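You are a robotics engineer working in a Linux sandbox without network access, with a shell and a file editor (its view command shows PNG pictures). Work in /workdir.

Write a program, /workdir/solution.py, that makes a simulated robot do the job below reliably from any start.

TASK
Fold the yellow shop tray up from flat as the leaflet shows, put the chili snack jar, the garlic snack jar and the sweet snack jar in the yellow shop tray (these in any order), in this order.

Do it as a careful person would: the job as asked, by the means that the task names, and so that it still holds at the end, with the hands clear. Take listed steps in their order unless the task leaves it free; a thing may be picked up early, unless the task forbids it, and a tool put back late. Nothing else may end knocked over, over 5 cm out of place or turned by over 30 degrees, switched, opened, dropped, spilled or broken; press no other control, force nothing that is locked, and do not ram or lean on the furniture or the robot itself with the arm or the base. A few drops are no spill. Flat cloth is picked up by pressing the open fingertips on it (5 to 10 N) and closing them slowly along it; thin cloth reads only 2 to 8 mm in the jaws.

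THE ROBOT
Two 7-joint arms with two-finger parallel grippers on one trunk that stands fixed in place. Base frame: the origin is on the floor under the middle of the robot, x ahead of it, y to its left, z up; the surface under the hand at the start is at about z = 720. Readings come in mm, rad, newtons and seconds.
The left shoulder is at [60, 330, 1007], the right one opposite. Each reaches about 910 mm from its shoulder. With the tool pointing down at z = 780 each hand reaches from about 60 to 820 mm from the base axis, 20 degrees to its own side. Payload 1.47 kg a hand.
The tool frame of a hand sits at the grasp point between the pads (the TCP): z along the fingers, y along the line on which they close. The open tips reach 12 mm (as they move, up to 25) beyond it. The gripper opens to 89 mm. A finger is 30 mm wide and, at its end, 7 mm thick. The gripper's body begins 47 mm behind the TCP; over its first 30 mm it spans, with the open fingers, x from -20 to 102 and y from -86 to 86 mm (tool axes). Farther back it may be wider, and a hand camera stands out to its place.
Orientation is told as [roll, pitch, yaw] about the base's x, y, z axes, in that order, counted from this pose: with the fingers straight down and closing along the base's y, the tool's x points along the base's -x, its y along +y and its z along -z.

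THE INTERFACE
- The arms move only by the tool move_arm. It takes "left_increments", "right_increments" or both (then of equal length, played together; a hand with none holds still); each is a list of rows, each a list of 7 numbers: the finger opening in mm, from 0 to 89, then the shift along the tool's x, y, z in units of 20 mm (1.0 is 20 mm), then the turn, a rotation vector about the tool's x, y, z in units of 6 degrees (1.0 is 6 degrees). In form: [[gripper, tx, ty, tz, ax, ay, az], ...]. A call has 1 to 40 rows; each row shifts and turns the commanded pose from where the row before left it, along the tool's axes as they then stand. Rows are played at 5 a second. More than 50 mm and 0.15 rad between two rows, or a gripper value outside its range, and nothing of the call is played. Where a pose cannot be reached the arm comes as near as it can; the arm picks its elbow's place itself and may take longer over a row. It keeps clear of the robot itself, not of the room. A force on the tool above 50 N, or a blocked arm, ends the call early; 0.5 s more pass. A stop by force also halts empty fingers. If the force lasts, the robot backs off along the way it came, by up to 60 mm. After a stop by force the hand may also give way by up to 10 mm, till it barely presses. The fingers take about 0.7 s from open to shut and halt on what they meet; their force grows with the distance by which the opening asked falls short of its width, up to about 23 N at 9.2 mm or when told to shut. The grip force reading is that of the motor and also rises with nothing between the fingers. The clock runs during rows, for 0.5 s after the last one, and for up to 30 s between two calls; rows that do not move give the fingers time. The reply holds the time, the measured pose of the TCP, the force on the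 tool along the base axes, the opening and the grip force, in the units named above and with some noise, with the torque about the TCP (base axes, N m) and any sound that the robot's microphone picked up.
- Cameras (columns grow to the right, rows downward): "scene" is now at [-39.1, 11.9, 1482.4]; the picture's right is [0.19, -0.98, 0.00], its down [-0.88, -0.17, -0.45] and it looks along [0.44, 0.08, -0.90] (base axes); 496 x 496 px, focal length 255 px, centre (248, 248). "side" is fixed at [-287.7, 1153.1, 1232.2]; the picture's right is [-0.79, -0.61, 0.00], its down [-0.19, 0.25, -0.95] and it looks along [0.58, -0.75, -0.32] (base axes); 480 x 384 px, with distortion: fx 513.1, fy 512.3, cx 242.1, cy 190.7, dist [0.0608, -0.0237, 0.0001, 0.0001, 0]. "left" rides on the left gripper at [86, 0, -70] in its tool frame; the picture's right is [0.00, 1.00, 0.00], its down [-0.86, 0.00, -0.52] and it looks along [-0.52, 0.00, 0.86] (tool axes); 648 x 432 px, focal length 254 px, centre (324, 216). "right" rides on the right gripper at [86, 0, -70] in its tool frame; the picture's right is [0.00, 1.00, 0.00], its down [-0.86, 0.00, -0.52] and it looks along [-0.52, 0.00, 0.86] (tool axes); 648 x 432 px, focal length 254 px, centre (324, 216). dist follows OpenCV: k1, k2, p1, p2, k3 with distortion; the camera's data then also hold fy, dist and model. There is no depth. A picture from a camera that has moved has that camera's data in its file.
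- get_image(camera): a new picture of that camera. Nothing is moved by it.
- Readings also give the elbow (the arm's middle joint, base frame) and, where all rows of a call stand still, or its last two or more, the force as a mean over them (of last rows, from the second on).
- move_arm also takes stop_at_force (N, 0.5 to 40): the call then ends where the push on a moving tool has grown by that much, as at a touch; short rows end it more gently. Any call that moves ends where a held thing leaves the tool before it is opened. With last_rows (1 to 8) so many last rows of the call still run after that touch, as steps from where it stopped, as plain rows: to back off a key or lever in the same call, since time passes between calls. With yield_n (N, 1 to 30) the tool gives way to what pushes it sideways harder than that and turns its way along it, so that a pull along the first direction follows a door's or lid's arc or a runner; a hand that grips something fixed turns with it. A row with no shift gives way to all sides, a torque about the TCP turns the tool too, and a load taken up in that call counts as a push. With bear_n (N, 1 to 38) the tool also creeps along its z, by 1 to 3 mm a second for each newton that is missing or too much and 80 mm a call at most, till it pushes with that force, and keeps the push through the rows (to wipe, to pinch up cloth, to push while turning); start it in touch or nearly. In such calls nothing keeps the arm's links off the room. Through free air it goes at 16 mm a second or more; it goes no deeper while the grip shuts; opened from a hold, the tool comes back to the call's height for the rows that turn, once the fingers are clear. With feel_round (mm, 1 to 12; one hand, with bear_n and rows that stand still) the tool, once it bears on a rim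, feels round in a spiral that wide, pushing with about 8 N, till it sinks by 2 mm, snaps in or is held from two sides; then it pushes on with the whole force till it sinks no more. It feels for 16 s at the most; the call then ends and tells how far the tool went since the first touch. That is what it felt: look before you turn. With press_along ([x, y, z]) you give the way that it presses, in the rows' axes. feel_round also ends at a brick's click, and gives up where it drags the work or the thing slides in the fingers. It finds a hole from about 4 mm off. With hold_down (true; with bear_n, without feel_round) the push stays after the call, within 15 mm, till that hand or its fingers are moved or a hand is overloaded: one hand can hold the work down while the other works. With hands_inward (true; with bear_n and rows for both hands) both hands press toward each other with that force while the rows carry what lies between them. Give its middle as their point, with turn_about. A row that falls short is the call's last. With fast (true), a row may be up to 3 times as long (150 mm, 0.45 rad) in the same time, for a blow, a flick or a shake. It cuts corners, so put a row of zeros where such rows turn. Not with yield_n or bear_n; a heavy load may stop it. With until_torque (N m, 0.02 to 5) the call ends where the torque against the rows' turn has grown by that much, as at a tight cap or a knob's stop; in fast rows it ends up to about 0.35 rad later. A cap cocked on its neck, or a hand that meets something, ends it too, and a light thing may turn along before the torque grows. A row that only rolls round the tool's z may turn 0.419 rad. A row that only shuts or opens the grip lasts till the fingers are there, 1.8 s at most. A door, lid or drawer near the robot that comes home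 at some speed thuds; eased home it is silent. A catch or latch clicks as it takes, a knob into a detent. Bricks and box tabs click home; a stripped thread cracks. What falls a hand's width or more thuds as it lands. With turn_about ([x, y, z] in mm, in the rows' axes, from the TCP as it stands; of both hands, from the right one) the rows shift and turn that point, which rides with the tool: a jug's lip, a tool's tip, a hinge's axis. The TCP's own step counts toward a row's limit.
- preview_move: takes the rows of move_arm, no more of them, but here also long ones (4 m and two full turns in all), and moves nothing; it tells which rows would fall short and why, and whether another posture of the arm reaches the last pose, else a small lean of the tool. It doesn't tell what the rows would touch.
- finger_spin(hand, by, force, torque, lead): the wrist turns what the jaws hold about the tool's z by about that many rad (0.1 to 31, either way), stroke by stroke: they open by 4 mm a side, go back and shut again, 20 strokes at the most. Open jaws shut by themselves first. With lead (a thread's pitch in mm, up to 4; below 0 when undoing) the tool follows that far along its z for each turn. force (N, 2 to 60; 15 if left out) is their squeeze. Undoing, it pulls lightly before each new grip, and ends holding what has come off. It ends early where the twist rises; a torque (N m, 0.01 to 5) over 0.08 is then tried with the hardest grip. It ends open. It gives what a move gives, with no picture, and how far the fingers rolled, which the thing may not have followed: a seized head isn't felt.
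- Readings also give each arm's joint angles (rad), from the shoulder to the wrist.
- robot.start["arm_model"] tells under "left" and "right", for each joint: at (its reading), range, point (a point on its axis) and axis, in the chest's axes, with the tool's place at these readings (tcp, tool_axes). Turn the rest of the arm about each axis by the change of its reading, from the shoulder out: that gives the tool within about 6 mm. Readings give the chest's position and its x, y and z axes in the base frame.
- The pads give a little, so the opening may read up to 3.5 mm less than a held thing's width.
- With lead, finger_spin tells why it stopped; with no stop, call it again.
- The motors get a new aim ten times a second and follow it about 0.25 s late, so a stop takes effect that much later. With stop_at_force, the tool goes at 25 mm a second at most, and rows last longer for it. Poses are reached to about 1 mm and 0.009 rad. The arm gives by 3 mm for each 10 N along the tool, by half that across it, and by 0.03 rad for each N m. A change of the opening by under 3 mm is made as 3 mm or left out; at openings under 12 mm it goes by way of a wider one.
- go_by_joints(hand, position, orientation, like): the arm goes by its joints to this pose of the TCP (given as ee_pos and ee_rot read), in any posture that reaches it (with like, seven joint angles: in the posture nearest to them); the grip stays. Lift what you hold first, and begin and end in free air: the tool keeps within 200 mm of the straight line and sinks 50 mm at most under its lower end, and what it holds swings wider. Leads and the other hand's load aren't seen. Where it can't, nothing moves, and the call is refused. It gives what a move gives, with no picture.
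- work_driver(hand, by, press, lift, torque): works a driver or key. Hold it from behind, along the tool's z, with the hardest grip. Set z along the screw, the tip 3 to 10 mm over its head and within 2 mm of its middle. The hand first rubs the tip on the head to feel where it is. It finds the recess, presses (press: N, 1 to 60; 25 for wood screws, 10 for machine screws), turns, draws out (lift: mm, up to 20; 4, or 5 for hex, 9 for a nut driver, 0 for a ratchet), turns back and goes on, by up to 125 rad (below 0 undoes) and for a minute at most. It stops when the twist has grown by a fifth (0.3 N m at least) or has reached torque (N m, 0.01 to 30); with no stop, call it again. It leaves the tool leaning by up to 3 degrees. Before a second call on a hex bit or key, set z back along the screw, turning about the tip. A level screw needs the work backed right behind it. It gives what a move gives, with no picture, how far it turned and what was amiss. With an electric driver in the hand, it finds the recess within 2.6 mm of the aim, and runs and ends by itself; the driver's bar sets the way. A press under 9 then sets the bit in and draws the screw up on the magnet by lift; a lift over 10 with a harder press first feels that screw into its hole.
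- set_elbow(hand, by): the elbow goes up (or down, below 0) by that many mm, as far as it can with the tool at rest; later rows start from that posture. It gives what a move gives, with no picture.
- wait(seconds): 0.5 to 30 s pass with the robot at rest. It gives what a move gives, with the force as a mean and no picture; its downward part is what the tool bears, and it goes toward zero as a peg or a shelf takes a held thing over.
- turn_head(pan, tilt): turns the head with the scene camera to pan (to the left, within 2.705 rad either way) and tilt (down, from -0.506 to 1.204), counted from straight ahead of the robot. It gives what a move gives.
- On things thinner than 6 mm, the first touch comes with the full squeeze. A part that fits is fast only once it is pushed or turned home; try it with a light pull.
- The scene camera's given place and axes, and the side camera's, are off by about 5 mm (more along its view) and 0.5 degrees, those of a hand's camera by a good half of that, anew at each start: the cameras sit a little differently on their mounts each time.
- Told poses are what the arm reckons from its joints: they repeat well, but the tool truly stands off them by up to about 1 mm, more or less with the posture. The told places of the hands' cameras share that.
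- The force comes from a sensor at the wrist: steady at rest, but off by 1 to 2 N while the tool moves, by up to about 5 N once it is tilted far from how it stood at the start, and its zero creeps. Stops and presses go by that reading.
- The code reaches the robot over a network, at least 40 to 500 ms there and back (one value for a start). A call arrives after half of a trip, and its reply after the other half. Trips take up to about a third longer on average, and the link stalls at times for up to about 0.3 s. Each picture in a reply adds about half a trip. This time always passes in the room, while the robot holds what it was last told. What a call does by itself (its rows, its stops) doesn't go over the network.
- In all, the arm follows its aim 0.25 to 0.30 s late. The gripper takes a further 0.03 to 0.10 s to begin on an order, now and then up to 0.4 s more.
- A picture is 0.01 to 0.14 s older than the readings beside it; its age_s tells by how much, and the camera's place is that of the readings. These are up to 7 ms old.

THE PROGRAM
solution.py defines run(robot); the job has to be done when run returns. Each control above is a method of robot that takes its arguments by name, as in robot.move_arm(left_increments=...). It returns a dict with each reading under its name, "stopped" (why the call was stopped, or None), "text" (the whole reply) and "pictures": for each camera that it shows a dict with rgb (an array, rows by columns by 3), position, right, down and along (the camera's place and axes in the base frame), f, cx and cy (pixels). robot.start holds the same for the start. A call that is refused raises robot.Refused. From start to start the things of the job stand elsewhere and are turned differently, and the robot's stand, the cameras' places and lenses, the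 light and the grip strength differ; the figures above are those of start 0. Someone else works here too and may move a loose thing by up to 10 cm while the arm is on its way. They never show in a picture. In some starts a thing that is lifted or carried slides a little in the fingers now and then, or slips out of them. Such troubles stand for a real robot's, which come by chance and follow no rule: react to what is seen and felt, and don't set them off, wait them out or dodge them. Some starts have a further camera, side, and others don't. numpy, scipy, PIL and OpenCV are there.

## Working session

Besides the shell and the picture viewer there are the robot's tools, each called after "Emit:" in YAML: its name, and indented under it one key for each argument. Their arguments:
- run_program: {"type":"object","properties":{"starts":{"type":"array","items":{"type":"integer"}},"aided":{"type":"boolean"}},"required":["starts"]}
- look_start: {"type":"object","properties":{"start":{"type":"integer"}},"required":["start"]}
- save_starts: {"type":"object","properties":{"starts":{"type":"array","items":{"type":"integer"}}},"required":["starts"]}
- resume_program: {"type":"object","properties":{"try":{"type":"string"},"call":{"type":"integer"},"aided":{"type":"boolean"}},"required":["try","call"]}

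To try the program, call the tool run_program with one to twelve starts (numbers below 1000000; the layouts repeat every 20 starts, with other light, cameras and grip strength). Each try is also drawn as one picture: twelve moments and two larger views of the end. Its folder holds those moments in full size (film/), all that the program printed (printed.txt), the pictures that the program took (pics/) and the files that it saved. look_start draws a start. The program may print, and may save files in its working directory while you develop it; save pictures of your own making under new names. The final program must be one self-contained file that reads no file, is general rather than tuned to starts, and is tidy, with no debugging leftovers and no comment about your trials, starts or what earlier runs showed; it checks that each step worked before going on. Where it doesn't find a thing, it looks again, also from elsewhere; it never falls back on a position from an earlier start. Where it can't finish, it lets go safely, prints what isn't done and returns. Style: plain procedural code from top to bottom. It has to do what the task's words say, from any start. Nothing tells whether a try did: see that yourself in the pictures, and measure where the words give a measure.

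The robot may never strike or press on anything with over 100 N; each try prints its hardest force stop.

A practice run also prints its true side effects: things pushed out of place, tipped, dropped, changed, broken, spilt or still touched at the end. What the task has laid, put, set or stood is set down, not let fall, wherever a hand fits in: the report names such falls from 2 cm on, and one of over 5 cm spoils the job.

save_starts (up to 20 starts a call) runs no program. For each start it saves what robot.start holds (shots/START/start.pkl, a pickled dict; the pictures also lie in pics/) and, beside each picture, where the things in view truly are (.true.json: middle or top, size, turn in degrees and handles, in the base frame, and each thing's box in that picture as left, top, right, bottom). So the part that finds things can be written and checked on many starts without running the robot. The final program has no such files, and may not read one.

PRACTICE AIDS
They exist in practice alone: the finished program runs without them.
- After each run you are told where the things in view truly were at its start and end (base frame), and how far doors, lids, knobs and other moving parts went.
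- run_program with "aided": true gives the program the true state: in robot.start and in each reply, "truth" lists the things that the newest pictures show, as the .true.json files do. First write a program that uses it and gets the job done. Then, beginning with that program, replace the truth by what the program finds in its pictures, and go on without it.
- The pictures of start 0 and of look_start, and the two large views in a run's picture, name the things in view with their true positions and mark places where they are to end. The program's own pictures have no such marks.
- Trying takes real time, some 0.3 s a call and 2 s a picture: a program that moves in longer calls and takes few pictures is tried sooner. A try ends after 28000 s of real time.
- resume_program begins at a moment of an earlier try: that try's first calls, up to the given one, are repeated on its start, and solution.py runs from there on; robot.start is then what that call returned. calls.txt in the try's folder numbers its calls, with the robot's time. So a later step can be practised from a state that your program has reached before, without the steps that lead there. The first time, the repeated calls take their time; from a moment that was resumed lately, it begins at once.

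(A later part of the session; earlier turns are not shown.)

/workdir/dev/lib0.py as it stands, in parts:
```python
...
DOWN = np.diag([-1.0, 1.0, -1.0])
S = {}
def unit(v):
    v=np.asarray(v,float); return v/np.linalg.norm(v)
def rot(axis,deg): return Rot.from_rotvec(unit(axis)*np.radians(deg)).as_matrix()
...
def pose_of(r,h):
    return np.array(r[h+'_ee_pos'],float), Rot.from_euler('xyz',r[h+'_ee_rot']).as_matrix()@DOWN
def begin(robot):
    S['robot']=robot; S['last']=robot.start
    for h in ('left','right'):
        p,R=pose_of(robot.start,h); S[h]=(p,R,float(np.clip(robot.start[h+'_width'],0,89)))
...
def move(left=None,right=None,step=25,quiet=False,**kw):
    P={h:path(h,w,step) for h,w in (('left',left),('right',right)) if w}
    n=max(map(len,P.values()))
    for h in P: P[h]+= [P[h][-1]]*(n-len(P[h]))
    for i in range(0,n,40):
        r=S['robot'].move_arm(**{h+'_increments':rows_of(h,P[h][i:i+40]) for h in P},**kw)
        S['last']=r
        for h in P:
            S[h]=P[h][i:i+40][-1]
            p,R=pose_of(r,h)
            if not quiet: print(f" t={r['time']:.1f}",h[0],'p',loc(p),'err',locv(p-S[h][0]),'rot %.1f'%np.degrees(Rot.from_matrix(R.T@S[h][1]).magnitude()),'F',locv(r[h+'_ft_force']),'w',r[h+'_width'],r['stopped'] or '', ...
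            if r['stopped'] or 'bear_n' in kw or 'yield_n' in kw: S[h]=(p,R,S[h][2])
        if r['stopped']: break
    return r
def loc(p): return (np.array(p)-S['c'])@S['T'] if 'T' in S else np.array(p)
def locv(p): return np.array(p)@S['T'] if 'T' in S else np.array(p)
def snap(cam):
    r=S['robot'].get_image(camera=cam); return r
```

Emit:
run_program:
  starts: [11]
  aided: true

```text
start 11: the program ran to its end; ended at 20 s after 17 calls; force stops 0; side effects: none; picture: runs/002_start11/film.png
truly, at the start (base frame, mm): yellow shop tray middle [340.0, 194.0, 721.0], turned -66.0 degrees; chili snack jar middle [459.0, -94.0, 758.0], turned -75.0 degrees; yellow shop tray inside top [344.0, 196.0, 723.0], turned -66.0 degrees; garlic snack jar middle [374.0, -116.0, 758.0], turned -75.0 degrees; sweet snack jar middle [289.0, -139.0, 758.0], turned -75.0 degrees; yellow shop tray back wall middle [416.0, 228.0, 721.0], turned to -0.0 degrees (shut 90.0, open 0.0); yellow shop tray right back ear middle [468.0, 109.0, 721.0], turned to -0.0 degrees (shut 90.0, open 0.0); yellow shop tray left back ear middle [362.0, 346.0, 721.0], turned to 0.0 degrees (shut 90.0, open 0.0); jar board middle [374.0, -116.0, 726.0], turned -75.0 degrees; shop tray leaflet middle [656.0, 19.0, 853.0], turned -90.0 degrees; yellow shop tray right outer wall middle [395.0, 71.0, 721.0], turned to 0.0 degrees (shut 90.0, open 0.0); wide bowl middle [712.0, 323.0, 761.0], turned 90.0 degrees; yellow shop tray left outer wall middle [285.0, 317.0, 721.0], turned to 0.0 degrees (shut 90.0, open 0.0); yellow shop tray right wall top middle [407.0, 44.0, 721.0], turned to -0.0 degrees (shut 90.0, open 0.0); yellow shop tray right inner wall middle [419.0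, 17.0, 721.0], turned to -0.0 degrees (shut 90.0, open 0.0); pastry wrapper middle [712.0, 314.0, 730.0], its own corners [[741.0, 304.0, 732.0], [725.0, 340.0, 728.0], [686.0, 327.0, 726.0], [703.0, 284.0, 730.0]], 100% lying open
truly, at the end (base frame, mm): yellow shop tray middle [340.0, 194.0, 721.0], turned -66.0 degrees; chili snack jar middle [459.0, -94.0, 758.0], turned -75.0 degrees; yellow shop tray inside top [344.0, 196.0, 723.0], turned -66.0 degrees; garlic snack jar middle [374.0, -116.0, 758.0], turned -75.0 degrees; sweet snack jar middle [289.0, -139.0, 758.0], turned -75.0 degrees; yellow shop tray back wall middle [416.0, 228.0, 721.0], turned to -0.0 degrees (shut 90.0, open 0.0); yellow shop tray front wall middle [264.0, 160.0, 721.0], turned to -0.0 degrees (shut 90.0, open 0.0); yellow shop tray right back ear middle [468.0, 109.0, 721.0], turned to -0.0 degrees (shut 90.0, open 0.0); yellow shop tray right outer wall middle [395.0, 71.0, 721.0], turned to 0.0 degrees (shut 90.0, open 0.0); yellow shop tray left back ear middle [362.0, 346.0, 721.0], turned to 0.0 degrees (shut 90.0, open 0.0); yellow shop tray left outer wall middle [285.0, 317.0, 721.0], turned to 0.0 degrees (shut 90.0, open 0.0); yellow shop tray right wall top middle [407.0, 44.0, 721.0], turned to -0.0 degrees (shut 90.0, open 0.0); yellow shop tray right front ear middle [318.0, 42.0, 721.0], turned to 0.0 degrees (shut 90.0, open 0.0); yellow shop tray left wall top middle [273.0, 345.0, 721.0], turned to -0.0 degrees (shut 90.0, open 0.0); yellow shop tray left front ear middle [213.0, 279.0, 721.0], turned to -0.0 degrees (shut 90.0, open 0.0); yellow shop tray right inner wall middle [419.0, 17.0, 721.0], turned to -0.0 degrees (shut 90.0, open 0.0)
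truly, parts that move: yellow shop tray back wall turns from 90 (shut) to 0 (open) degrees: -0 at the start, -0 to -0 on the way, -0 at the end; yellow shop tray right back ear turns from 90 (shut) to 0 (open) degrees: -0 at the start, -0 to -0 on the way, -0 at the end; yellow shop tray left back ear turns from 90 (shut) to 0 (open) degrees: 0 at the start, 0 to 0 on the way, 0 at the end; yellow shop tray right outer wall turns from 90 (shut) to 0 (open) degrees: 0 at the start, 0 to 0 on the way, 0 at the end; yellow shop tray left outer wall turns from 90 (shut) to 0 (open) degrees: 0 at the start, 0 to 0 on the way, 0 at the end; yellow shop tray right wall top turns from 90 (shut) to 0 (open) degrees: -0 at the start, -0 to -0 on the way, -0 at the end; yellow shop tray right inner wall turns from 90 (shut) to 0 (open) degrees: -0 at the start, -0 to -0 on the way, -0 at the end; yellow shop tray front wall turns from 90 (shut) to 0 (open) degrees: -0 at the start, -0 to -0 on the way, -0 at the end
0
left_joint angles: [1.265, -0.466, -0.895, 2.334, -0.396, 1.143, -2.545]
left_elbow: [67.8, 440.1, 1283.9]
right_ee_pos: [500.3, -130.0, 1000.0]
right_ee_rot: [0.004, 0.0, 0.0]
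right_ft_force: [-0.1, 0.4, -0.3]
right_wrist_torque: [-0.06, -0.02, 0.0]
right_width: 88.9
right_gripper_force: 0.0
right_joint angles: [0.927, 0.03, -0.508, 1.916, 0.019, 1.199, -2.728]
right_elbow: [112.9, -302.0, 1299.0]
left joints allow a turn about the tool's z of: [1.047, -5.934]
right joints allow a turn about the tool's z of: [5.76, -0.175]
chest position: [0.0, -0.1, 1007.0]
chest axes: [[1.0, 0.0001, 0.0], [-0.0001, 1.0, 0.0], [0.0, 0.0, 1.0]]
head pan, tilt: [0.14, 1.025]
dict_keys(['stopped', 'text', 'time', 'left_ee_pos', 'left_ee_rot', 'left_ft_force', 'left_wrist_torque', 'left_width', 'left_gripper_force', 'left_joint angles', 'left_elbow', 'right_ee_pos', 'right_ee_rot', 'right_ft_force', 'right_wrist_torque', 'right_width', 'right_gripper_force', 'right_joint angles', 'right_elbow', "left joints allow a turn about the tool's z of", "right joints allow a turn about the tool's z of", 'chest position', 'chest axes', 'head pan, tilt', 'truth', 'pictures']) []
taken ['yellow shop tray', 'chili snack jar', 'yellow shop tray inside', 'garlic snack jar', 'sweet snack jar', 'yellow shop tray back wall', 'yellow shop tray right back ear', 'yellow shop tray left back ear', 'shop tray leaflet', 'yellow shop tray right outer wall', 'yellow shop tray left outer wall', 'yellow shop tray front wall', 'yellow shop tray right wall top', 'jar board', 'yellow shop tray left wall top', 'yellow shop tray right inner wall']
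 t=4.0 l p [ 430.   330.4 1000.1] err [0.  0.4 0.1] rot 0.0 F [ 0.  -0.1  0.1] w 88.9  
 t=4.0 r p [559.7  20.3 959.2] err [-0.3  0.3 -0.8] rot 0.3 F [0.5 0.1 0.1] w 88.9  
 t=5.8 l p [ 430.   330.2 1000. ] err [0.  0.2 0. ] rot 0.0 F [ 0.  -0.1  0. ] w 88.9  
 t=5.8 r p [ 574.7   19.6 1019.7] err [-0.3 -0.4 -0.3] rot 0.3 F [0.4 0.4 0. ] w 88.9  
 t=9.6 l p [380.  200.2 849.9] err [ 0.   0.2 -0.1] rot 0.2 F [0.  0.2 0.4] w 0.0  
 t=9.6 r p [ 380.5   59.7 1000.3] err [ 0.5 -0.3  0.3] rot 0.1 F [0.2 0.4 0.2] w 88.9  
 t=11.8 r p [380.6 128.8 930.2] err [ 0.6 -1.2  0.2] rot 0.2 F [ 0.   0.7 -0.5] w 88.9  
 t=14.1 l p [380.  200.  849.9] err [ 0.   0.  -0.1] rot 0.2 F [ 0.  -0.1  0.2] w 40.0  
 t=16.2 l p [380.  200.  849.9] err [ 0.   0.  -0.1] rot 0.2 F [ 0.  -0.1  0.1] w 88.9  
 t=19.4 l p [380.1 199.7 849.9] err [ 0.1 -0.3 -0.1] rot 0.2 F [ 0.1 -0.2  0.1] w 0.0
```

```bash
cd /workdir; ls -R runs/002_start11 | head -60; cat runs/002_start11/calls.txt | cut -c1-200; cat > mos.py <<'E'
import sys,cv2,numpy as np,glob
# mos.py out cols scale files...
out,cols,sc=sys.argv[1],int(sys.argv[2]),float(sys.argv[3]); fs=sys.argv[4:]
ims=[]
for f in fs:
    im=cv2.resize(cv2.imread(f),None,fx=sc,fy=sc,interpolation=cv2.INTER_CUBIC if sc>1 else cv2.INTER_AREA); cv2.putText(im,f.split('/')[-1][:-4],(3,14),0,.5,(255,255,0),1); ims.append(im)
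H=max(i.shape[0] for i in ims);W=max(i.shape[1] for i in ims)
rows=(len(ims)+cols-1)//cols; M=np.zeros((rows*H,cols*W,3),np.uint8)
for k,i in enumerate(ims): M[k//cols*H:k//cols*H+i.shape[0],k%cols*W:k%cols*W+i.shape[1]]=i
cv2.imwrite(out,M)
E
python3 mos.py v/a.png 3 0.9 runs/002_start11/pics/0*[1-9]_*.png
```

```text
runs/002_start11:
calls.txt
film
film.png
pics
printed.txt
solution.py

runs/002_start11/film:
00_0s.png
01_0s.png
02_6s.png
03_6s.png
04_12s.png
05_12s.png
06_19s.png
07_19s.png
08_20s.png
09_20s.png
10_20s.png
11_20s.png

runs/002_start11/pics:
000_left.json
000_left.png
000_right.json
000_right.png
000_scene.json
000_scene.png
000_side.json
000_side.png
002_left.json
002_left.png
004_right.json
004_right.png
007_right.json
007_right.png
011_right.json
011_right.png
013_right.json
013_right.png
015_right.json
015_right.png
018_right.json
018_right.png
019_left.json
019_left.png
020_scene.json
020_scene.png
1 1.6 s move_arm
2 1.7 s get_image
3 4.0 s move_arm
4 4.3 s get_image
5 5.8 s move_arm
6 5.8 s get_image
7 9.6 s move_arm
8 11.8 s move_arm
9 11.9 s get_image
10 14.1 s move_arm
11 14.2 s get_image
12 16.2 s move_arm
13 16.4 s get_image
14 19.4 s move_arm
15 19.6 s get_image
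16 19.7 s get_image
17 19.9 s get_image
```

View /workdir/v/a.png

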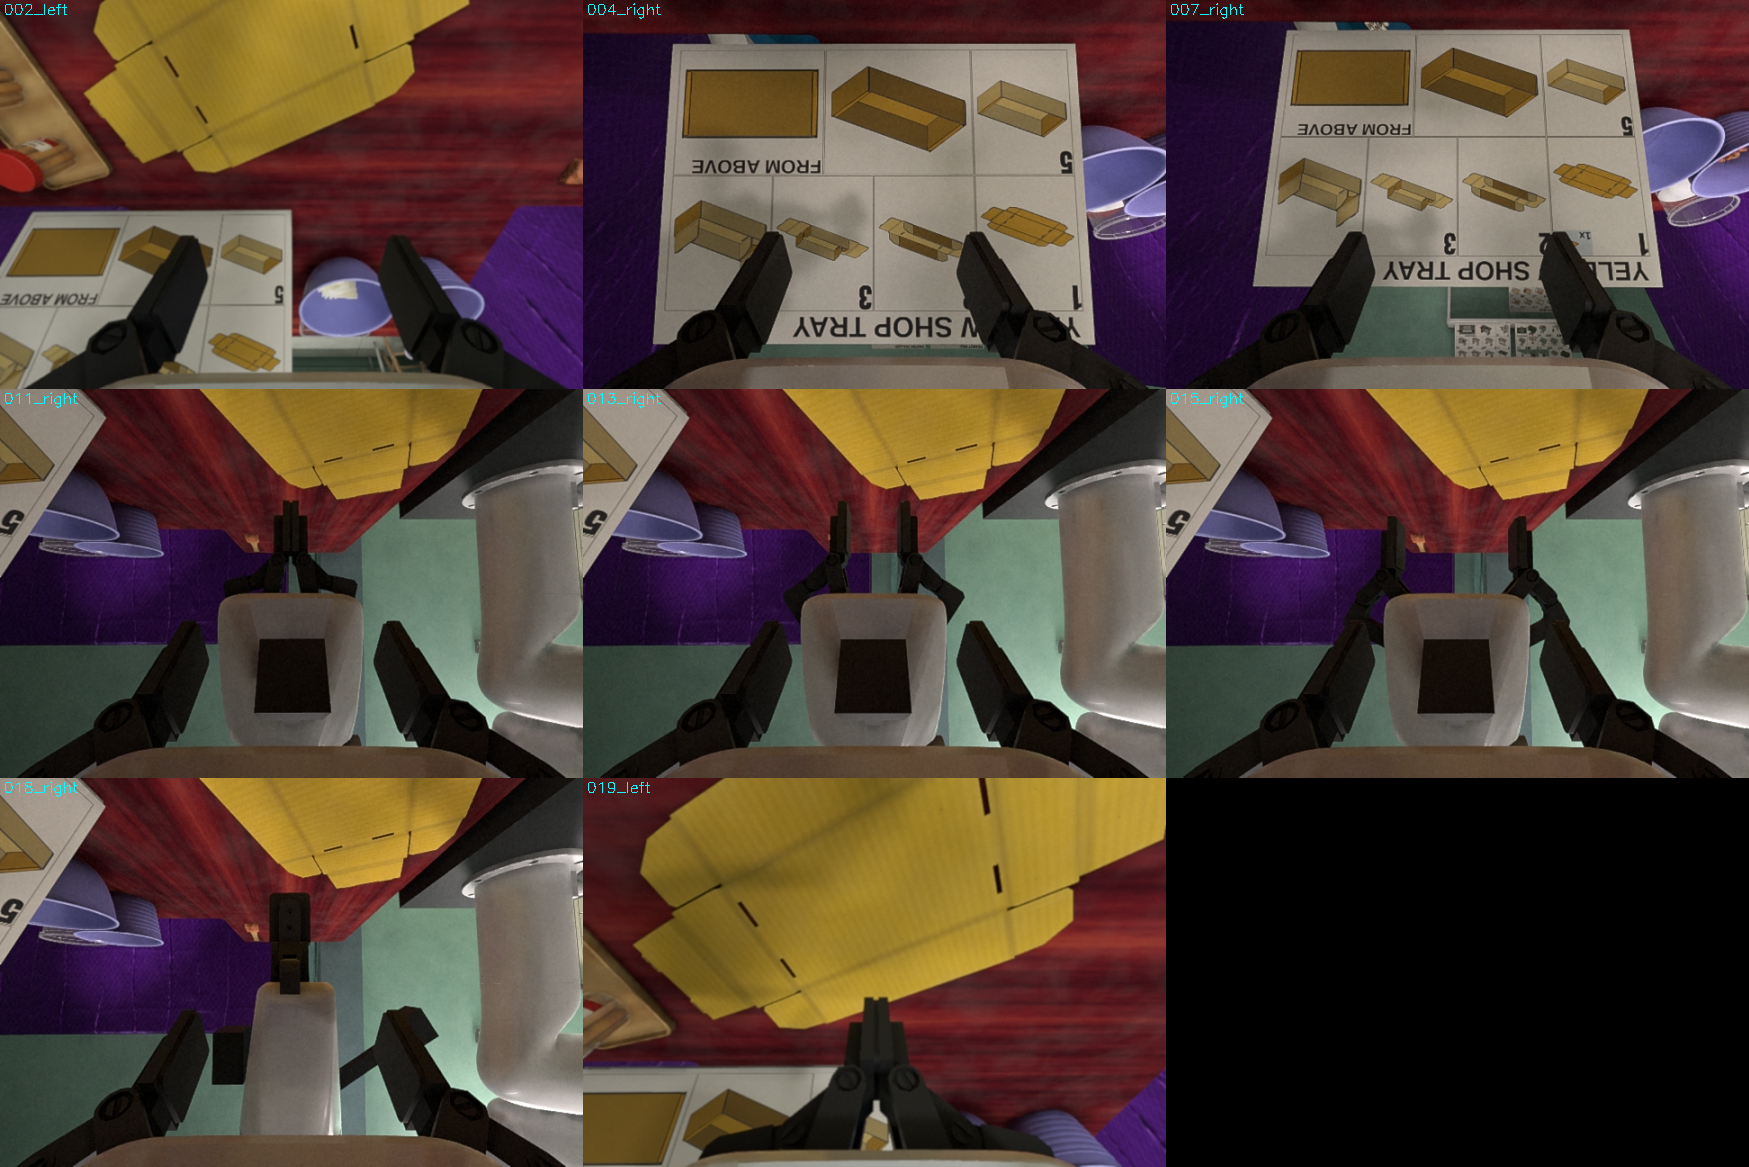

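```bash
cd /workdir; python3 -c "
import cv2,numpy as np
P='runs/002_start11/pics/'
im=cv2.imread(P+'007_right.png')[40:290,100:550][::-1,::-1]
a=cv2.resize(im,None,fx=3.2,fy=3.2,interpolation=cv2.INTER_CUBIC)
t=[]
for n in ('011','015','018'):
    im=cv2.imread(P+n+'_right.png')[110:250,244:404][::-1,::-1]
    im=(255*(im/255.)**.45).astype(np.uint8)
    t.append(cv2.resize(im,None,fx=3,fy=3,interpolation=cv2.INTER_CUBIC))
cv2.imwrite('v/a.png',np.vstack([a,np.hstack(t)]))"
```

```text
(no output)
```

View /workdir/v/a.png

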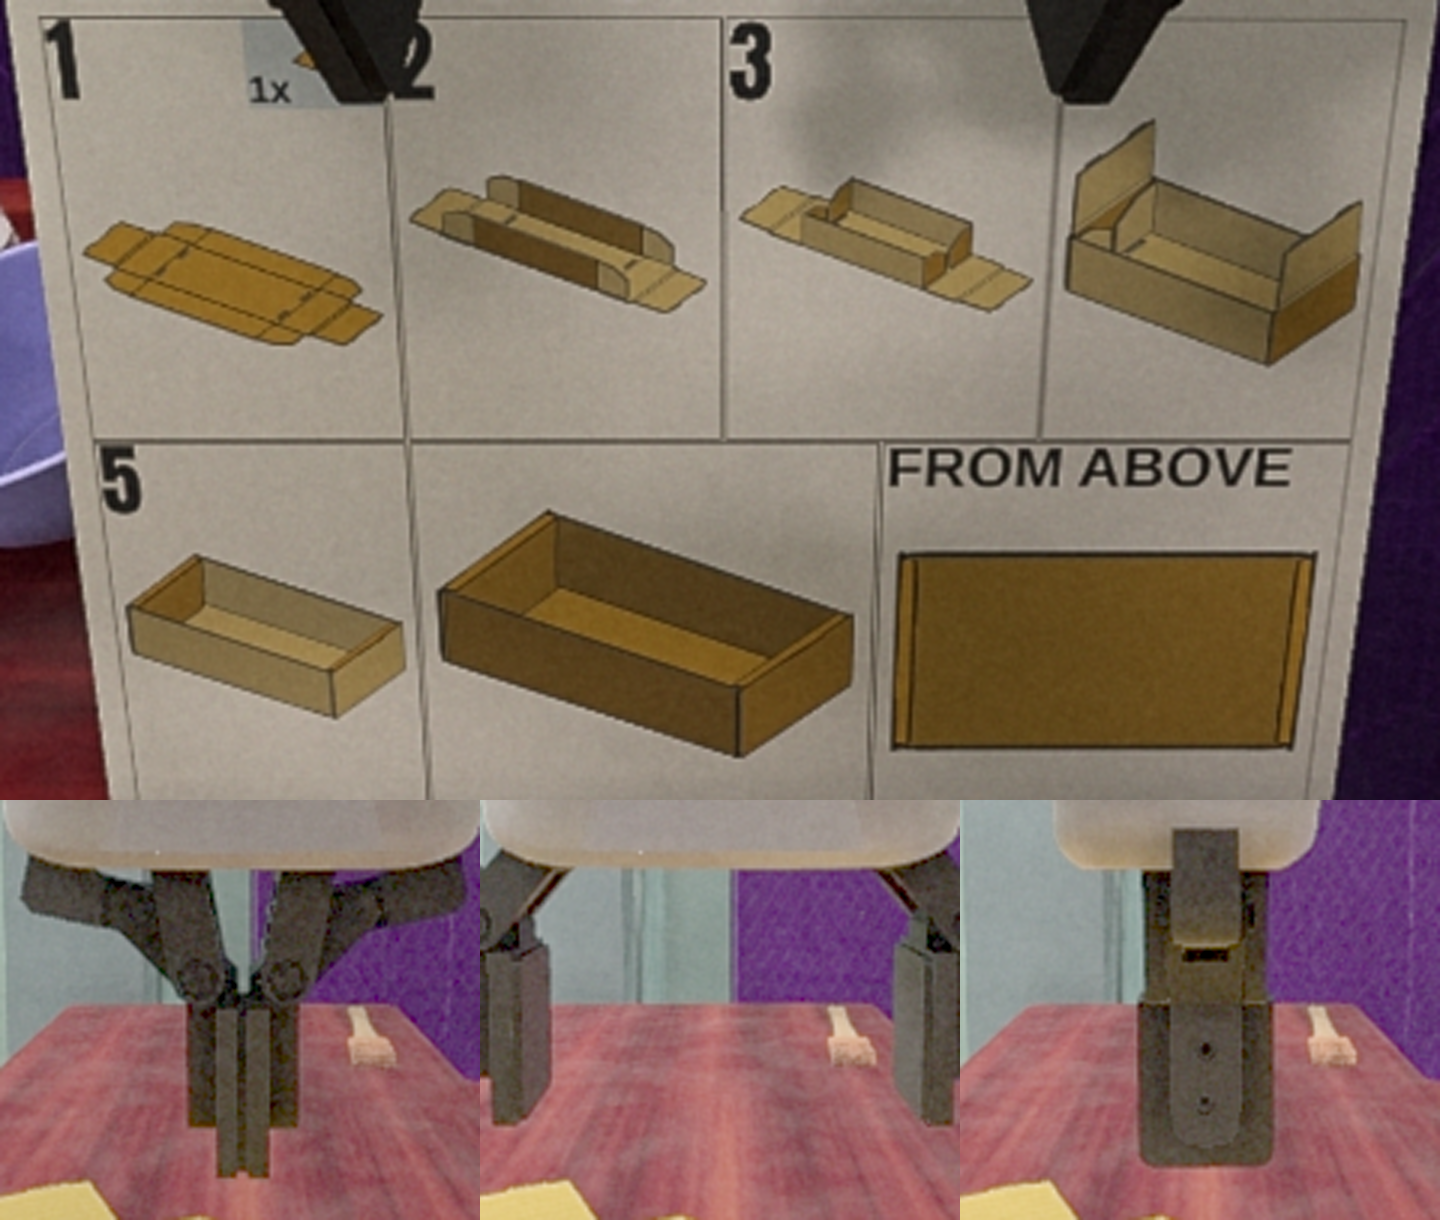

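```bash
cd /workdir; cat >> dev/lib0.py <<'E'
MODEL={'':(0,0),'back wall':(0,83.2),'front wall':(0,-83.2)}
for n,s in (('left',-1),('right',1)):
    MODEL.update({n+' back ear':(s*129.6,81.8),n+' front ear':(s*129.6,-81.8),n+' outer wall':(s*135,0),n+' wall top':(s*164.8,0),n+' inner wall':(s*194.1,0)})
PIV={'back wall':(0,56.5),'front wall':(0,-56.5),'left outer wall':(-108.2,0),'right outer wall':(108.2,0)}
def true_frame(truth,flat):
    A=[];B=[]
    for t in truth:
        n=t['name'][17:]
        if not t['name'].startswith('yellow'): continue
        if n in MODEL and (flat or n==''): A.append(MODEL[n]);B.append(t['centre'][:2])
        if n in PIV: A.append(PIV[n]);B.append(t['pivot'][:2])
    A=np.array(A,float);B=np.array(B,float)
    if len(A)<2: return None
    a=(A-A.mean(0))@[1,1j]; b=(B-B.mean(0))@[1,1j]; ang=np.angle((b*a.conj()).sum())
    T=rot(Z,np.degrees(ang)); c=np.r_[B.mean(0)-T[:2,:2]@A.mean(0),720.0]
    return c,T
def state(cams=('scene',),tag=''):
    T={}
    for c in cams:
        for t in snap(c).get('truth',[]): T[t['name']]=t
    f=true_frame(T.values(),False)
    s=' '.join(''.join(w[0] for w in n[17:].split())+'=%.0f'%t['now'] for n,t in sorted(T.items()) if 'now' in t)
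    if f: s+=' off %s %.1f'%(loc(f[0])[:2],np.degrees(Rot.from_matrix(S['T'].T@f[1]).as_rotvec()[2]))
    print('STATE',tag,s); return T
def tipz(g): return np.sqrt(55**2-(g/2-9)**2)-30.04
def ori(cam,along=(0,0,-1)):
    z=unit(along); x=unit(np.array(cam,float)-z*(z@np.array(cam,float))); return np.c_[x,np.cross(z,x),z]
def at(p,Q,g,tool=(0,0,0),step=None):
    R=S['T']@Q; t=np.array(tool,float)+[0,0,tipz(g)]
    w=(S['c']+S['T']@np.array(p,float)-R@t,R,g)
    return w+(step,) if step else w
def where(h,tool=(0,0,0),cmd=False):
    p,R=S[h][:2] if cmd else pose_of(S['last'],h); return loc(p+R@(np.array(tool,float)+[0,0,tipz(S[h][2])]))
STILL=(None,None,None)
def spin(h,Q):
    # waypoints that turn the hand to the tray-frame orientation Q the way the wrist allows
    def yaw(R):
        a=np.degrees(np.arctan2(-R[0,1],R[1,1])); return (a+45)%360-45 if h=='left' else (a-45)%360-315
    a,b=yaw(S[h][1]),yaw(S['T']@Q)
    return [(None,rot(Z,t)@DOWN,None) for t in np.linspace(a,b,4)[1:]]
E
cat > dev/e2.py <<'E'
def run(robot):
    begin(robot)
    S['c'],S['T']=true_frame(robot.start['truth'],True); print(S['c'],np.degrees(Rot.from_matrix(S['T']).as_rotvec()))
    QL=ori(Y); QR=rot(X,8)@ori(X)
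    move(left=spin('left',QL),right=spin('right',QR),quiet=True)
    tool=(0,44.5,0)   # tool y = -v
    move(left=[at([-120,0,30],QL,89)],right=[at([50,-120,30],QR,89,tool)])
    move(left=[at([-120,0,-5],QL,89,step=2)],stop_at_force=4)
    print('tip',where('left'))
    r=move(left=[STILL]*5,bear_n=20,hold_down=True); print(r['text'][-300:])
    print('tip',where('left'))
    move(right=[at([50,-120,-5],QR,89,tool,2)],stop_at_force=3)
    print('tip',where('right',tool)); z=where('right',tool)[2]
    r=move(right=[STILL]*3); print('tip',where('right',tool))
    z=where('right',tool)[2]+0.6
    move(right=[at([50,-120,z],QR,89,tool,2),STILL,STILL])
    move(right=[at([50,-100,z],QR,89,tool,1)],stop_at_force=3)
    r=move(right=[STILL]*3); p=where('right',tool); print('tip',p)
    state(('scene','right'))
    rad=-p[1]-56.5
    for a0,a1 in ((0,10),(10,25),(25,45),(45,70)):
        move(right=[at([50,-56.5-rad*np.cos(a),z+rad*np.sin(a)],QR,89,tool) for a in np.radians(np.arange(a0+2.5,a1+1,2.5))]+[STILL]*3)
        state(('scene','right'),a1)
    p=where('right',tool)
    move(right=[at(p+[0,-45,0],QR,89,tool,5)])
    state(('scene','right'),'free')
    robot.wait(seconds=10)
    state(('scene',),'free')
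E
cat dev/lib0.py dev/e2.py > solution.py
```

```text
(no output)
```

Emit:
run_program:
  starts: [1]
  aided: true

```text
start 1: the program ran to its end; ended at 54 s after 28 calls; force stops 0; side effects: shop tray is still touched; shop tray left roll is still touched; shop tray left inner is still touched; picture: runs/003_start1/film.png
truly, at the start (base frame, mm): yellow shop tray middle [503.0, 183.0, 721.0], turned -84.0 degrees; chili snack jar middle [553.0, -129.0, 758.0], turned -83.0 degrees; yellow shop tray inside top [507.0, 183.0, 723.0], turned -84.0 degrees; garlic snack jar middle [466.0, -139.0, 758.0], turned -83.0 degrees; sweet snack jar middle [378.0, -150.0, 758.0], turned -83.0 degrees; jar board middle [466.0, -139.0, 726.0], turned -83.0 degrees; yellow shop tray right inner wall middle [522.0, -11.0, 721.0], turned to -0.0 degrees (shut 90.0, open 0.0); yellow shop tray right wall top middle [519.0, 19.0, 721.0], turned to -0.0 degrees (shut 90.0, open 0.0); yellow shop tray front wall middle [421.0, 175.0, 721.0], turned to -0.0 degrees (shut 90.0, open 0.0); yellow shop tray right front ear middle [435.0, 46.0, 721.0], turned to 0.0 degrees (shut 90.0, open 0.0); yellow shop tray left front ear middle [409.0, 304.0, 721.0], turned to -0.0 degrees (shut 90.0, open 0.0); yellow shop tray right outer wall middle [516.0, 48.0, 721.0], turned to 0.0 degrees (shut 90.0, open 0.0); yellow shop tray left outer wall middle [490.0, 317.0, 721.0], turned to 0.0 degrees (shut 90.0, open 0.0); yellow shop tray left wall top middle [487.0, 347.0, 721.0], turned to -0.0 degrees (shut 90.0, open 0.0); yellow shop tray back wall middle [586.0, 191.0, 721.0], turned to -0.0 degrees (shut 90.0, open 0.0); yellow shop tray left inner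 wall middle [485.0, 376.0, 721.0], turned to -0.0 degrees (shut 90.0, open 0.0)
truly, at the end (base frame, mm): yellow shop tray middle [504.0, 183.0, 721.0], turned -84.0 degrees; chili snack jar middle [553.0, -129.0, 758.0], turned -83.0 degrees; yellow shop tray inside top [508.0, 183.0, 723.0], turned -84.0 degrees; garlic snack jar middle [466.0, -139.0, 758.0], turned -83.0 degrees; sweet snack jar middle [378.0, -150.0, 758.0], turned -83.0 degrees; yellow shop tray left outer wall middle [491.0, 317.0, 721.0], turned to -0.0 degrees (shut 90.0, open 0.0); yellow shop tray left wall top middle [489.0, 347.0, 721.0], turned to -0.0 degrees (shut 90.0, open 0.0); yellow shop tray left inner wall middle [486.0, 376.0, 721.0], turned to 0.0 degrees (shut 90.0, open 0.0); yellow shop tray front wall middle [422.0, 175.0, 721.0], turned to -0.0 degrees (shut 90.0, open 0.0); yellow shop tray left back ear middle [573.0, 320.0, 721.0], turned to 0.0 degrees (shut 90.0, open 0.0); yellow shop tray left front ear middle [411.0, 304.0, 722.0], turned to 0.0 degrees (shut 90.0, open 0.0); yellow shop tray right front ear middle [436.0, 46.0, 722.0], turned to 0.0 degrees (shut 90.0, open 0.0); yellow shop tray right outer wall middle [517.0, 48.0, 721.0], turned to -0.0 degrees (shut 90.0, open 0.0); yellow shop tray back wall middle [587.0, 191.0, 721.0], turned to 0.0 degrees (shut 90.0, open 0.0); yellow shop tray right wall top middle [520.0, 19.0, 721.0], turned to -0.0 degrees (shut 90.0, open 0.0); yellow shop tray right inner wall middle [523.0, -11.0, 721.0], turned to 0.0 degrees (shut 90.0, open 0.0)
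truly, parts that move: yellow shop tray right inner wall turns from 90 (shut) to 0 (open) degrees: -0 at the start, -0 to -0 on the way, 0 at the end; yellow shop tray right wall top turns from 90 (shut) to 0 (open) degrees: -0 at the start, -0 to -0 on the way, -0 at the end; yellow shop tray front wall turns from 90 (shut) to 0 (open) degrees: -0 at the start, -0 to -0 on the way, -0 at the end; yellow shop tray right front ear turns from 90 (shut) to 0 (open) degrees: 0 at the start, 0 to 0 on the way, 0 at the end; yellow shop tray left front ear turns from 90 (shut) to 0 (open) degrees: -0 at the start, -0 to -0 on the way, 0 at the end; yellow shop tray right outer wall turns from 90 (shut) to 0 (open) degrees: 0 at the start, 0 to 0 on the way, -0 at the end; yellow shop tray left outer wall turns from 90 (shut) to 0 (open) degrees: 0 at the start, 0 to 0 on the way, -0 at the end; yellow shop tray left wall top turns from 90 (shut) to 0 (open) degrees: -0 at the start, -0 to -0 on the way, -0 at the end
 much as was asked; the commanded pose now lies on the row's line, as far along as the tool got 
tip [-119.7    0.4    3.3]
 t=17.1 l p [-119.6    1.3   14.6] err [ 0.2  0.9 -0.7] rot 0.4 F [-1.6 -8.  20.5] w 89.2  
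gles: [0.857, 0.6, 0.058, 1.84, -0.234, 0.618, 2.567]
right_elbow: [194.0, -170.1, 1219.0]
left joints allow a turn about the tool's z of: [4.014, -3.665]
chest position: [-0.6, -0.2, 1007.0]
chest axes: [[1.0, 0.0, 0.0005], [0.0, 1.0, 0.0002], [-0.0005, -0.0002, 1.0]]
head pan, tilt: [0.002, 0.918]
tip [-119.6    1.4    2.6]
 t=21.2 r p [ 50.4 -78.8  19.2] err [ 0.4 -1.2  6.2] rot 0.2 F [0.3 0.1 0.2] w 88.8 stopped in row 18 (right hand): the force on the tool changed by as much as was asked; the commanded pose now lies on the row's line, as far along as the tool got 
tip [  50.3 -121.2    1.2]
 t=22.4 r p [ 50.5 -78.7  19.5] err [0.  0.1 0.3] rot 0.2 F [ 0.4 -0.   0. ] w 88.8  
tip [  50.3 -121.     1.4]
 t=23.6 r p [ 50.  -76.8  19.7] err [ 0.   0.8 -0.3] rot 0.3 F [ 0.2  0.1 -0.2] w 88.8  
 t=27.4 r p [ 50.3 -63.1  21.4] err [ 0.3 -5.5  1.4] rot 0.3 F [0.5 0.8 1.4] w 89.2 stopped in row 16 (right hand): the force on the tool changed by as much as was asked; the commanded pose now lies on the row's line, as far along as the tool got 
 t=28.6 r p [ 50.3 -63.7  21.1] err [ 0.  -0.6 -0.3] rot 0.1 F [0.6 0.8 1.4] w 89.2  
tip [  50.2 -106.1    3. ]
STATE  bw=0 fw=-0 lbe=0 lfe=0 liw=0 low=-0 lwt=-0 rfe=0 riw=-0 row=0 rwt=-0 off [0.2 1.1] 0.0
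 t=31.0 r p [ 49.7 -63.3  27.8] err [-0.3 -0.4 -0.8] rot 0.4 F [ 0.3 -0.  -0.2] w 88.8  
STATE 10 bw=0 fw=-0 lbe=0 lfe=0 liw=0 low=-0 lwt=-0 rfe=0 riw=-0 row=0 rwt=-0 off [0.2 1.1] 0.0
 t=33.7 r p [ 49.9 -59.3  40.2] err [-0.1 -0.3 -0.8] rot 0.4 F [ 0.   0.2 -0.3] w 88.8  
STATE 25 bw=0 fw=-0 lbe=0 lfe=0 liw=0 low=-0 lwt=-0 rfe=0 riw=-0 row=0 rwt=-0 off [0.2 1.1] 0.0
 t=36.8 r p [ 50.3 -49.7  54.1] err [ 0.3 -0.6 -1. ] rot 0.4 F [ 0.   0.4 -0.2] w 88.8  
STATE 45 bw=0 fw=-0 lbe=0 lfe=0 liw=0 low=-0 lwt=-0 rfe=0 riw=-0 row=0 rwt=-0 off [0.2 1.1] 0.0
 t=40.3 r p [ 49.6 -31.5  65.6] err [-0.4 -0.4 -1. ] rot 0.4 F [ 0.4 -0.   0.1] w 88.8  
STATE 70 bw=0 fw=-0 lbe=0 lfe=0 liw=0 low=-0 lwt=-0 rbe=0 rfe=0 row=0 rwt=-0 off [0.2 1.1] 0.0
 t=43.2 r p [ 49.8 -76.7  64. ] err [-0.  -0.2 -1.6] rot 0.4 F [ 0.1 -0.2 -0.4] w 88.8  
STATE free bw=0 fw=-0 lbe=0 lfe=0 liw=0 low=-0 lwt=-0 rfe=0 riw=-0 row=0 rwt=-0 off [0.2 1.1] 0.0
STATE free bw=0 fw=-0 lbe=0 lfe=0 liw=0 low=-0 lwt=-0 rfe=0 riw=0 row=-0 rwt=-0 off [0.2 1.1] 0.0
```

```bash
cd /workdir; python3 - <<'E'
s=open('dev/lib0.py').read()
s=s.replace("""            S[h]=P[h][i:i+40][-1]
""","""            line=[S[h]]+P[h][i:i+40]; S[h]=line[-1]
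""")
s=s.replace("r['stopped'] or '',r.get('sound') or '')","(r['stopped'] or '')[:70],[(k,r[k]) for k in r if 'sound' in k or 'hear' in k] or '')")
s=s.replace("""            if r['stopped'] or 'bear_n' in kw or 'yield_n' in kw: S[h]=(p,R,S[h][2])
""","""            if r['stopped']: S[h]=nearest(line,p,R)
            elif 'bear_n' in kw:
                q,Q,g=S[h]; d=Q@unit(kw.get('press_along',Z)); S[h]=(q+d*((p-q)@d),Q,g)
            elif 'yield_n' in kw: S[h]=(p,R,S[h][2])
""")
s+='''
def nearest(line,p,R):
    best=None
    for (a,A,g),(b,B,k) in zip(line,line[1:]):
        d=np.r_[b-a,100*Rot.from_matrix(A.T@B).as_rotvec()]; e=np.r_[p-a,100*Rot.from_matrix(A.T@R).as_rotvec()]
        t=np.clip(d@e/max(d@d,1e-9),0,1); m=np.linalg.norm(e-t*d)
        if best is None or m<best[0]: best=(m,(a+t*d[:3],A@Rot.from_rotvec(t*d[3:]/100).as_matrix(),k))
    return best[1]
def force(h): return locv(S['last'][h+'_ft_force'])
'''
open('dev/lib0.py','w').write(s)
E
cat > dev/e3.py <<'E'
def run(robot):
    begin(robot)
    S['c'],S['T']=true_frame(robot.start['truth'],True)
    Q0=ori(Y)
    move(left=spin('left',Q0),right=[([400,-300,1000],None,0)],quiet=True)
    def probe(p,Q,g,tag):
        move(left=[at([p[0],p[1],25],Q,g)],quiet=True)
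        move(left=[at([p[0],p[1],-6],Q,g,step=2)],stop_at_force=3,quiet=True)
        a=where('left')
        r=move(left=[STILL]*8,bear_n=4,press_along=list(map(float,S['left'][1].T@-Z)),quiet=True)
        b=where('left');f=force('left')
        r=move(left=[STILL]*3,quiet=True)
        print(tag,'%.2f %.2f %.2f'%(a[2],b[2],where('left')[2]),f,force('left'))
        move(left=[at([p[0],p[1],25],Q,g),STILL],quiet=True); print('   back',where('left')-[p[0],p[1],25])
    P=(-200,-100)
    probe(P,Q0,0,'flat'); probe((-190,-40),Q0,0,'card'); probe(P,Q0,89,'open'); probe(P,Q0,40,'40')
    for a in (10,20,30,45,55): probe(P,rot(Y,-a)@Q0,0,f'abt x {a}')
    for a in (10,20,30,45): probe(P,rot(X,-a)@Q0,0,f'abt y {a}') if a<25 else probe(P,rot(X,a)@Q0,0,f'abt y -{a}')
E
cat dev/lib0.py dev/e3.py > solution.py
```

```text
(no output)
```

Emit:
run_program:
  starts: [1]
  aided: true

```text
start 1: the program ran to its end; ended at 125 s after 66 calls; force stops 0; side effects: none; picture: runs/004_start1/film.png
truly, at the start (base frame, mm): yellow shop tray middle [503.0, 183.0, 721.0], turned -84.0 degrees; chili snack jar middle [553.0, -129.0, 758.0], turned -83.0 degrees; yellow shop tray inside top [507.0, 183.0, 723.0], turned -84.0 degrees; garlic snack jar middle [466.0, -139.0, 758.0], turned -83.0 degrees; sweet snack jar middle [378.0, -150.0, 758.0], turned -83.0 degrees; jar board middle [466.0, -139.0, 726.0], turned -83.0 degrees; yellow shop tray right inner wall middle [522.0, -11.0, 721.0], turned to -0.0 degrees (shut 90.0, open 0.0); yellow shop tray right wall top middle [519.0, 19.0, 721.0], turned to -0.0 degrees (shut 90.0, open 0.0); yellow shop tray front wall middle [421.0, 175.0, 721.0], turned to -0.0 degrees (shut 90.0, open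 0.0); yellow shop tray right front ear middle [435.0, 46.0, 721.0], turned to 0.0 degrees (shut 90.0, open 0.0); yellow shop tray left front ear middle [409.0, 304.0, 721.0], turned to -0.0 degrees (shut 90.0, open 0.0); yellow shop tray right outer wall middle [516.0, 48.0, 721.0], turned to 0.0 degrees (shut 90.0, open 0.0); yellow shop tray left outer wall middle [490.0, 317.0, 721.0], turned to 0.0 degrees (shut 90.0, open 0.0); yellow shop tray left wall top middle [487.0, 347.0, 721.0], turned to -0.0 degrees (shut 90.0, open 0.0); yellow shop tray back wall middle [586.0, 191.0, 721.0], turned to -0.0 degrees (shut 90.0, open 0.0); yellow shop tray left inner wall middle [485.0, 376.0, 721.0], turned to -0.0 degrees (shut 90.0, open 0.0)
truly, at the end (base frame, mm): yellow shop tray middle [504.0, 183.0, 722.0], turned -84.0 degrees; chili snack jar middle [553.0, -129.0, 758.0], turned -83.0 degrees; yellow shop tray inside top [508.0, 183.0, 723.0], turned -84.0 degrees; garlic snack jar middle [466.0, -139.0, 758.0], turned -83.0 degrees; sweet snack jar middle [378.0, -150.0, 758.0], turned -83.0 degrees; yellow shop tray left front ear middle [410.0, 304.0, 722.0], turned to 0.0 degrees (shut 90.0, open 0.0); yellow shop tray left inner wall middle [485.0, 376.0, 722.0], turned to 0.0 degrees (shut 90.0, open 0.0); yellow shop tray left wall top middle [488.0, 347.0, 722.0], turned to -0.0 degrees (shut 90.0, open 0.0); yellow shop tray left outer wall middle [491.0, 317.0, 722.0], turned to 0.0 degrees (shut 90.0, open 0.0); yellow shop tray front wall middle [421.0, 175.0, 721.0], turned to -0.0 degrees (shut 90.0, open 0.0); yellow shop tray left back ear middle [572.0, 319.0, 722.0], turned to 0.0 degrees (shut 90.0, open 0.0); yellow shop tray back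 wall middle [586.0, 190.0, 721.0], turned to -0.0 degrees (shut 90.0, open 0.0); dish cloth middle [381.0, -451.0, 723.0], its own corners [[444.0, -507.0, 721.0], [445.0, -500.0, 723.0], [442.0, -500.0, 724.0], [439.0, -505.0, 725.0]], 27% lying open; jar board middle [466.0, -139.0, 726.0], turned -83.0 degrees; yellow shop tray right front ear middle [435.0, 46.0, 722.0], turned to 0.0 degrees (shut 90.0, open 0.0); food container middle [560.0, -440.0, 746.0], turned 94.0 degrees
truly, parts that move: yellow shop tray right inner wall turns from 90 (shut) to 0 (open) degrees: -0 at the start, -0 to -0 on the way, -0 at the end; yellow shop tray right wall top turns from 90 (shut) to 0 (open) degrees: -0 at the start, -0 to -0 on the way, -0 at the end; yellow shop tray front wall turns from 90 (shut) to 0 (open) degrees: -0 at the start, -0 to -0 on the way, -0 at the end; yellow shop tray right front ear turns from 90 (shut) to 0 (open) degrees: 0 at the start, 0 to 0 on the way, 0 at the end; yellow shop tray left front ear turns from 90 (shut) to 0 (open) degrees: -0 at the start, -0 to -0 on the way, 0 at the end; yellow shop tray right outer wall turns from 90 (shut) to 0 (open) degrees: 0 at the start, 0 to 0 on the way, 0 at the end; yellow shop tray left outer wall turns from 90 (shut) to 0 (open) degrees: 0 at the start, 0 to 0 on the way, 0 at the end; yellow shop tray left wall top turns from 90 (shut) to 0 (open) degrees: -0 at the start, -0 to -0 on the way, -0 at the end
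flat 0.28 0.18 0.18 [-0.1 -2.1  6.1] [-0.1 -2.1  6.1]
   back [-0.1 -0.7 -1.8]
card 3.08 2.98 2.98 [ 0.  -1.7  5.4] [-0.2 -1.7  5.3]
   back [-0.3 -0.4 -1.2]
open 2.83 2.33 2.23 [0.3 0.5 4.1] [0.1 0.5 4.2]
   back [-0.6 -0.3 -1.8]
40 0.45 0.25 0.25 [-0.3 -0.4  3.3] [-0.2 -0.4  3.4]
   back [-0.2 -0.8 -1.5]
abt x 10 1.03 0.93 0.93 [ 0.3 -1.8  6. ] [ 0.4 -1.8  6.1]
   back [-0.  -0.6 -1.6]
abt x 20 1.62 1.52 1.52 [ 0.7 -1.6  5.9] [ 0.7 -1.7  6. ]
   back [-0.6 -0.6 -1.5]
abt x 30 2.18 2.11 2.11 [ 0.8 -0.8  3.1] [ 0.9 -0.8  3. ]
   back [-0.1 -1.3 -1.6]
abt x 45 3.79 3.80 3.79 [ 1.3 -0.2  3.2] [ 1.1 -0.3  2.8]
   back [-0.3 -0.6 -1.6]
abt x 55 6.05 6.05 6.05 [ 0.1 -1.2  6.4] [ 0.2 -1.   5.7]
   back [-0.6 -0.9 -1.2]
abt y 10 2.73 2.73 2.73 [-0.  -0.5  3. ] [-0.2 -0.6  3.2]
   back [-0.8 -0.9 -0.8]
abt y 20 5.36 5.36 5.36 [0.2 0.3 2.9] [0.2 0.2 2.7]
   back [-0.2 -0.2 -1.4]
abt y -30 7.64 7.67 7.67 [-0.7 -1.3  4. ] [-0.6 -1.2  3.9]
   back [-0.6 -0.5 -2.2]
abt y -45 10.85 10.85 10.85 [-0.4 -0.5  3.9] [-0.6 -0.7  4. ]
   back [-0.6 -0.5 -1.5]
```

```bash
cd /workdir; cat >> dev/lib0.py <<'E'
def sync(h):
    p,R=pose_of(S['last'],h); S[h]=(p,R,S[h][2])
E
cat > dev/e4.py <<'E'
def run(robot):
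    begin(robot)
    S['c'],S['T']=true_frame(robot.start['truth'],True)
    QL=ori(Y); QR=rot(X,-4)@ori(X)
    move(left=spin('left',QL),right=spin('right',QR),quiet=True)
    tool=(0,-4,0); g=0   # tool y = -v
    move(left=[at([-120,0,12],QL,89)],right=[at([50,-118,12],QR,g,tool)],quiet=True)
    sync('left');sync('right')
    r=move(left=[STILL]*8,bear_n=20,hold_down=True)
    def rep(tag): print(tag,'tip',np.round(where('right',tool),2),'cmd',where('right',tool,True),'F',force('right'),'L',force('left'))
    move(right=[at([50,-118,3],QR,g,tool,3),STILL,STILL],quiet=True); sync('right')
    z=0.6
    for v in (-118,-114,-112,-111,-110,-109.3,-108.6,-108):
        move(right=[at([50,v,z],QR,g,tool,2),STILL,STILL],quiet=True); rep(v)
        if force('right')[1]<-4: break
    state(('scene','right'))
    rad=-v-56.5
    for a0,a1 in ((0,2),(2,4),(4,10),(10,24),(24,44),(44,70),(70,90)):
        move(right=[at([50,-56.5-rad*np.cos(a),z+rad*np.sin(a)],QR,g,tool) for a in np.radians(np.arange(a0+2,a1+1,2))]+[STILL]*2,quiet=True); rep(a1)
        T=state(('scene',),a1)
        if a1==10 and T['yellow shop tray front wall']['now']<3: return
    p=where('right',tool)
    move(right=[at(p+[0,-45,0],QR,g,tool,5)],quiet=True)
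    state(('scene','right'),'free')
    robot.wait(seconds=10)
    state(('scene',),'free')
E
cat dev/lib0.py dev/e4.py > solution.py
```

```text
(no output)
```

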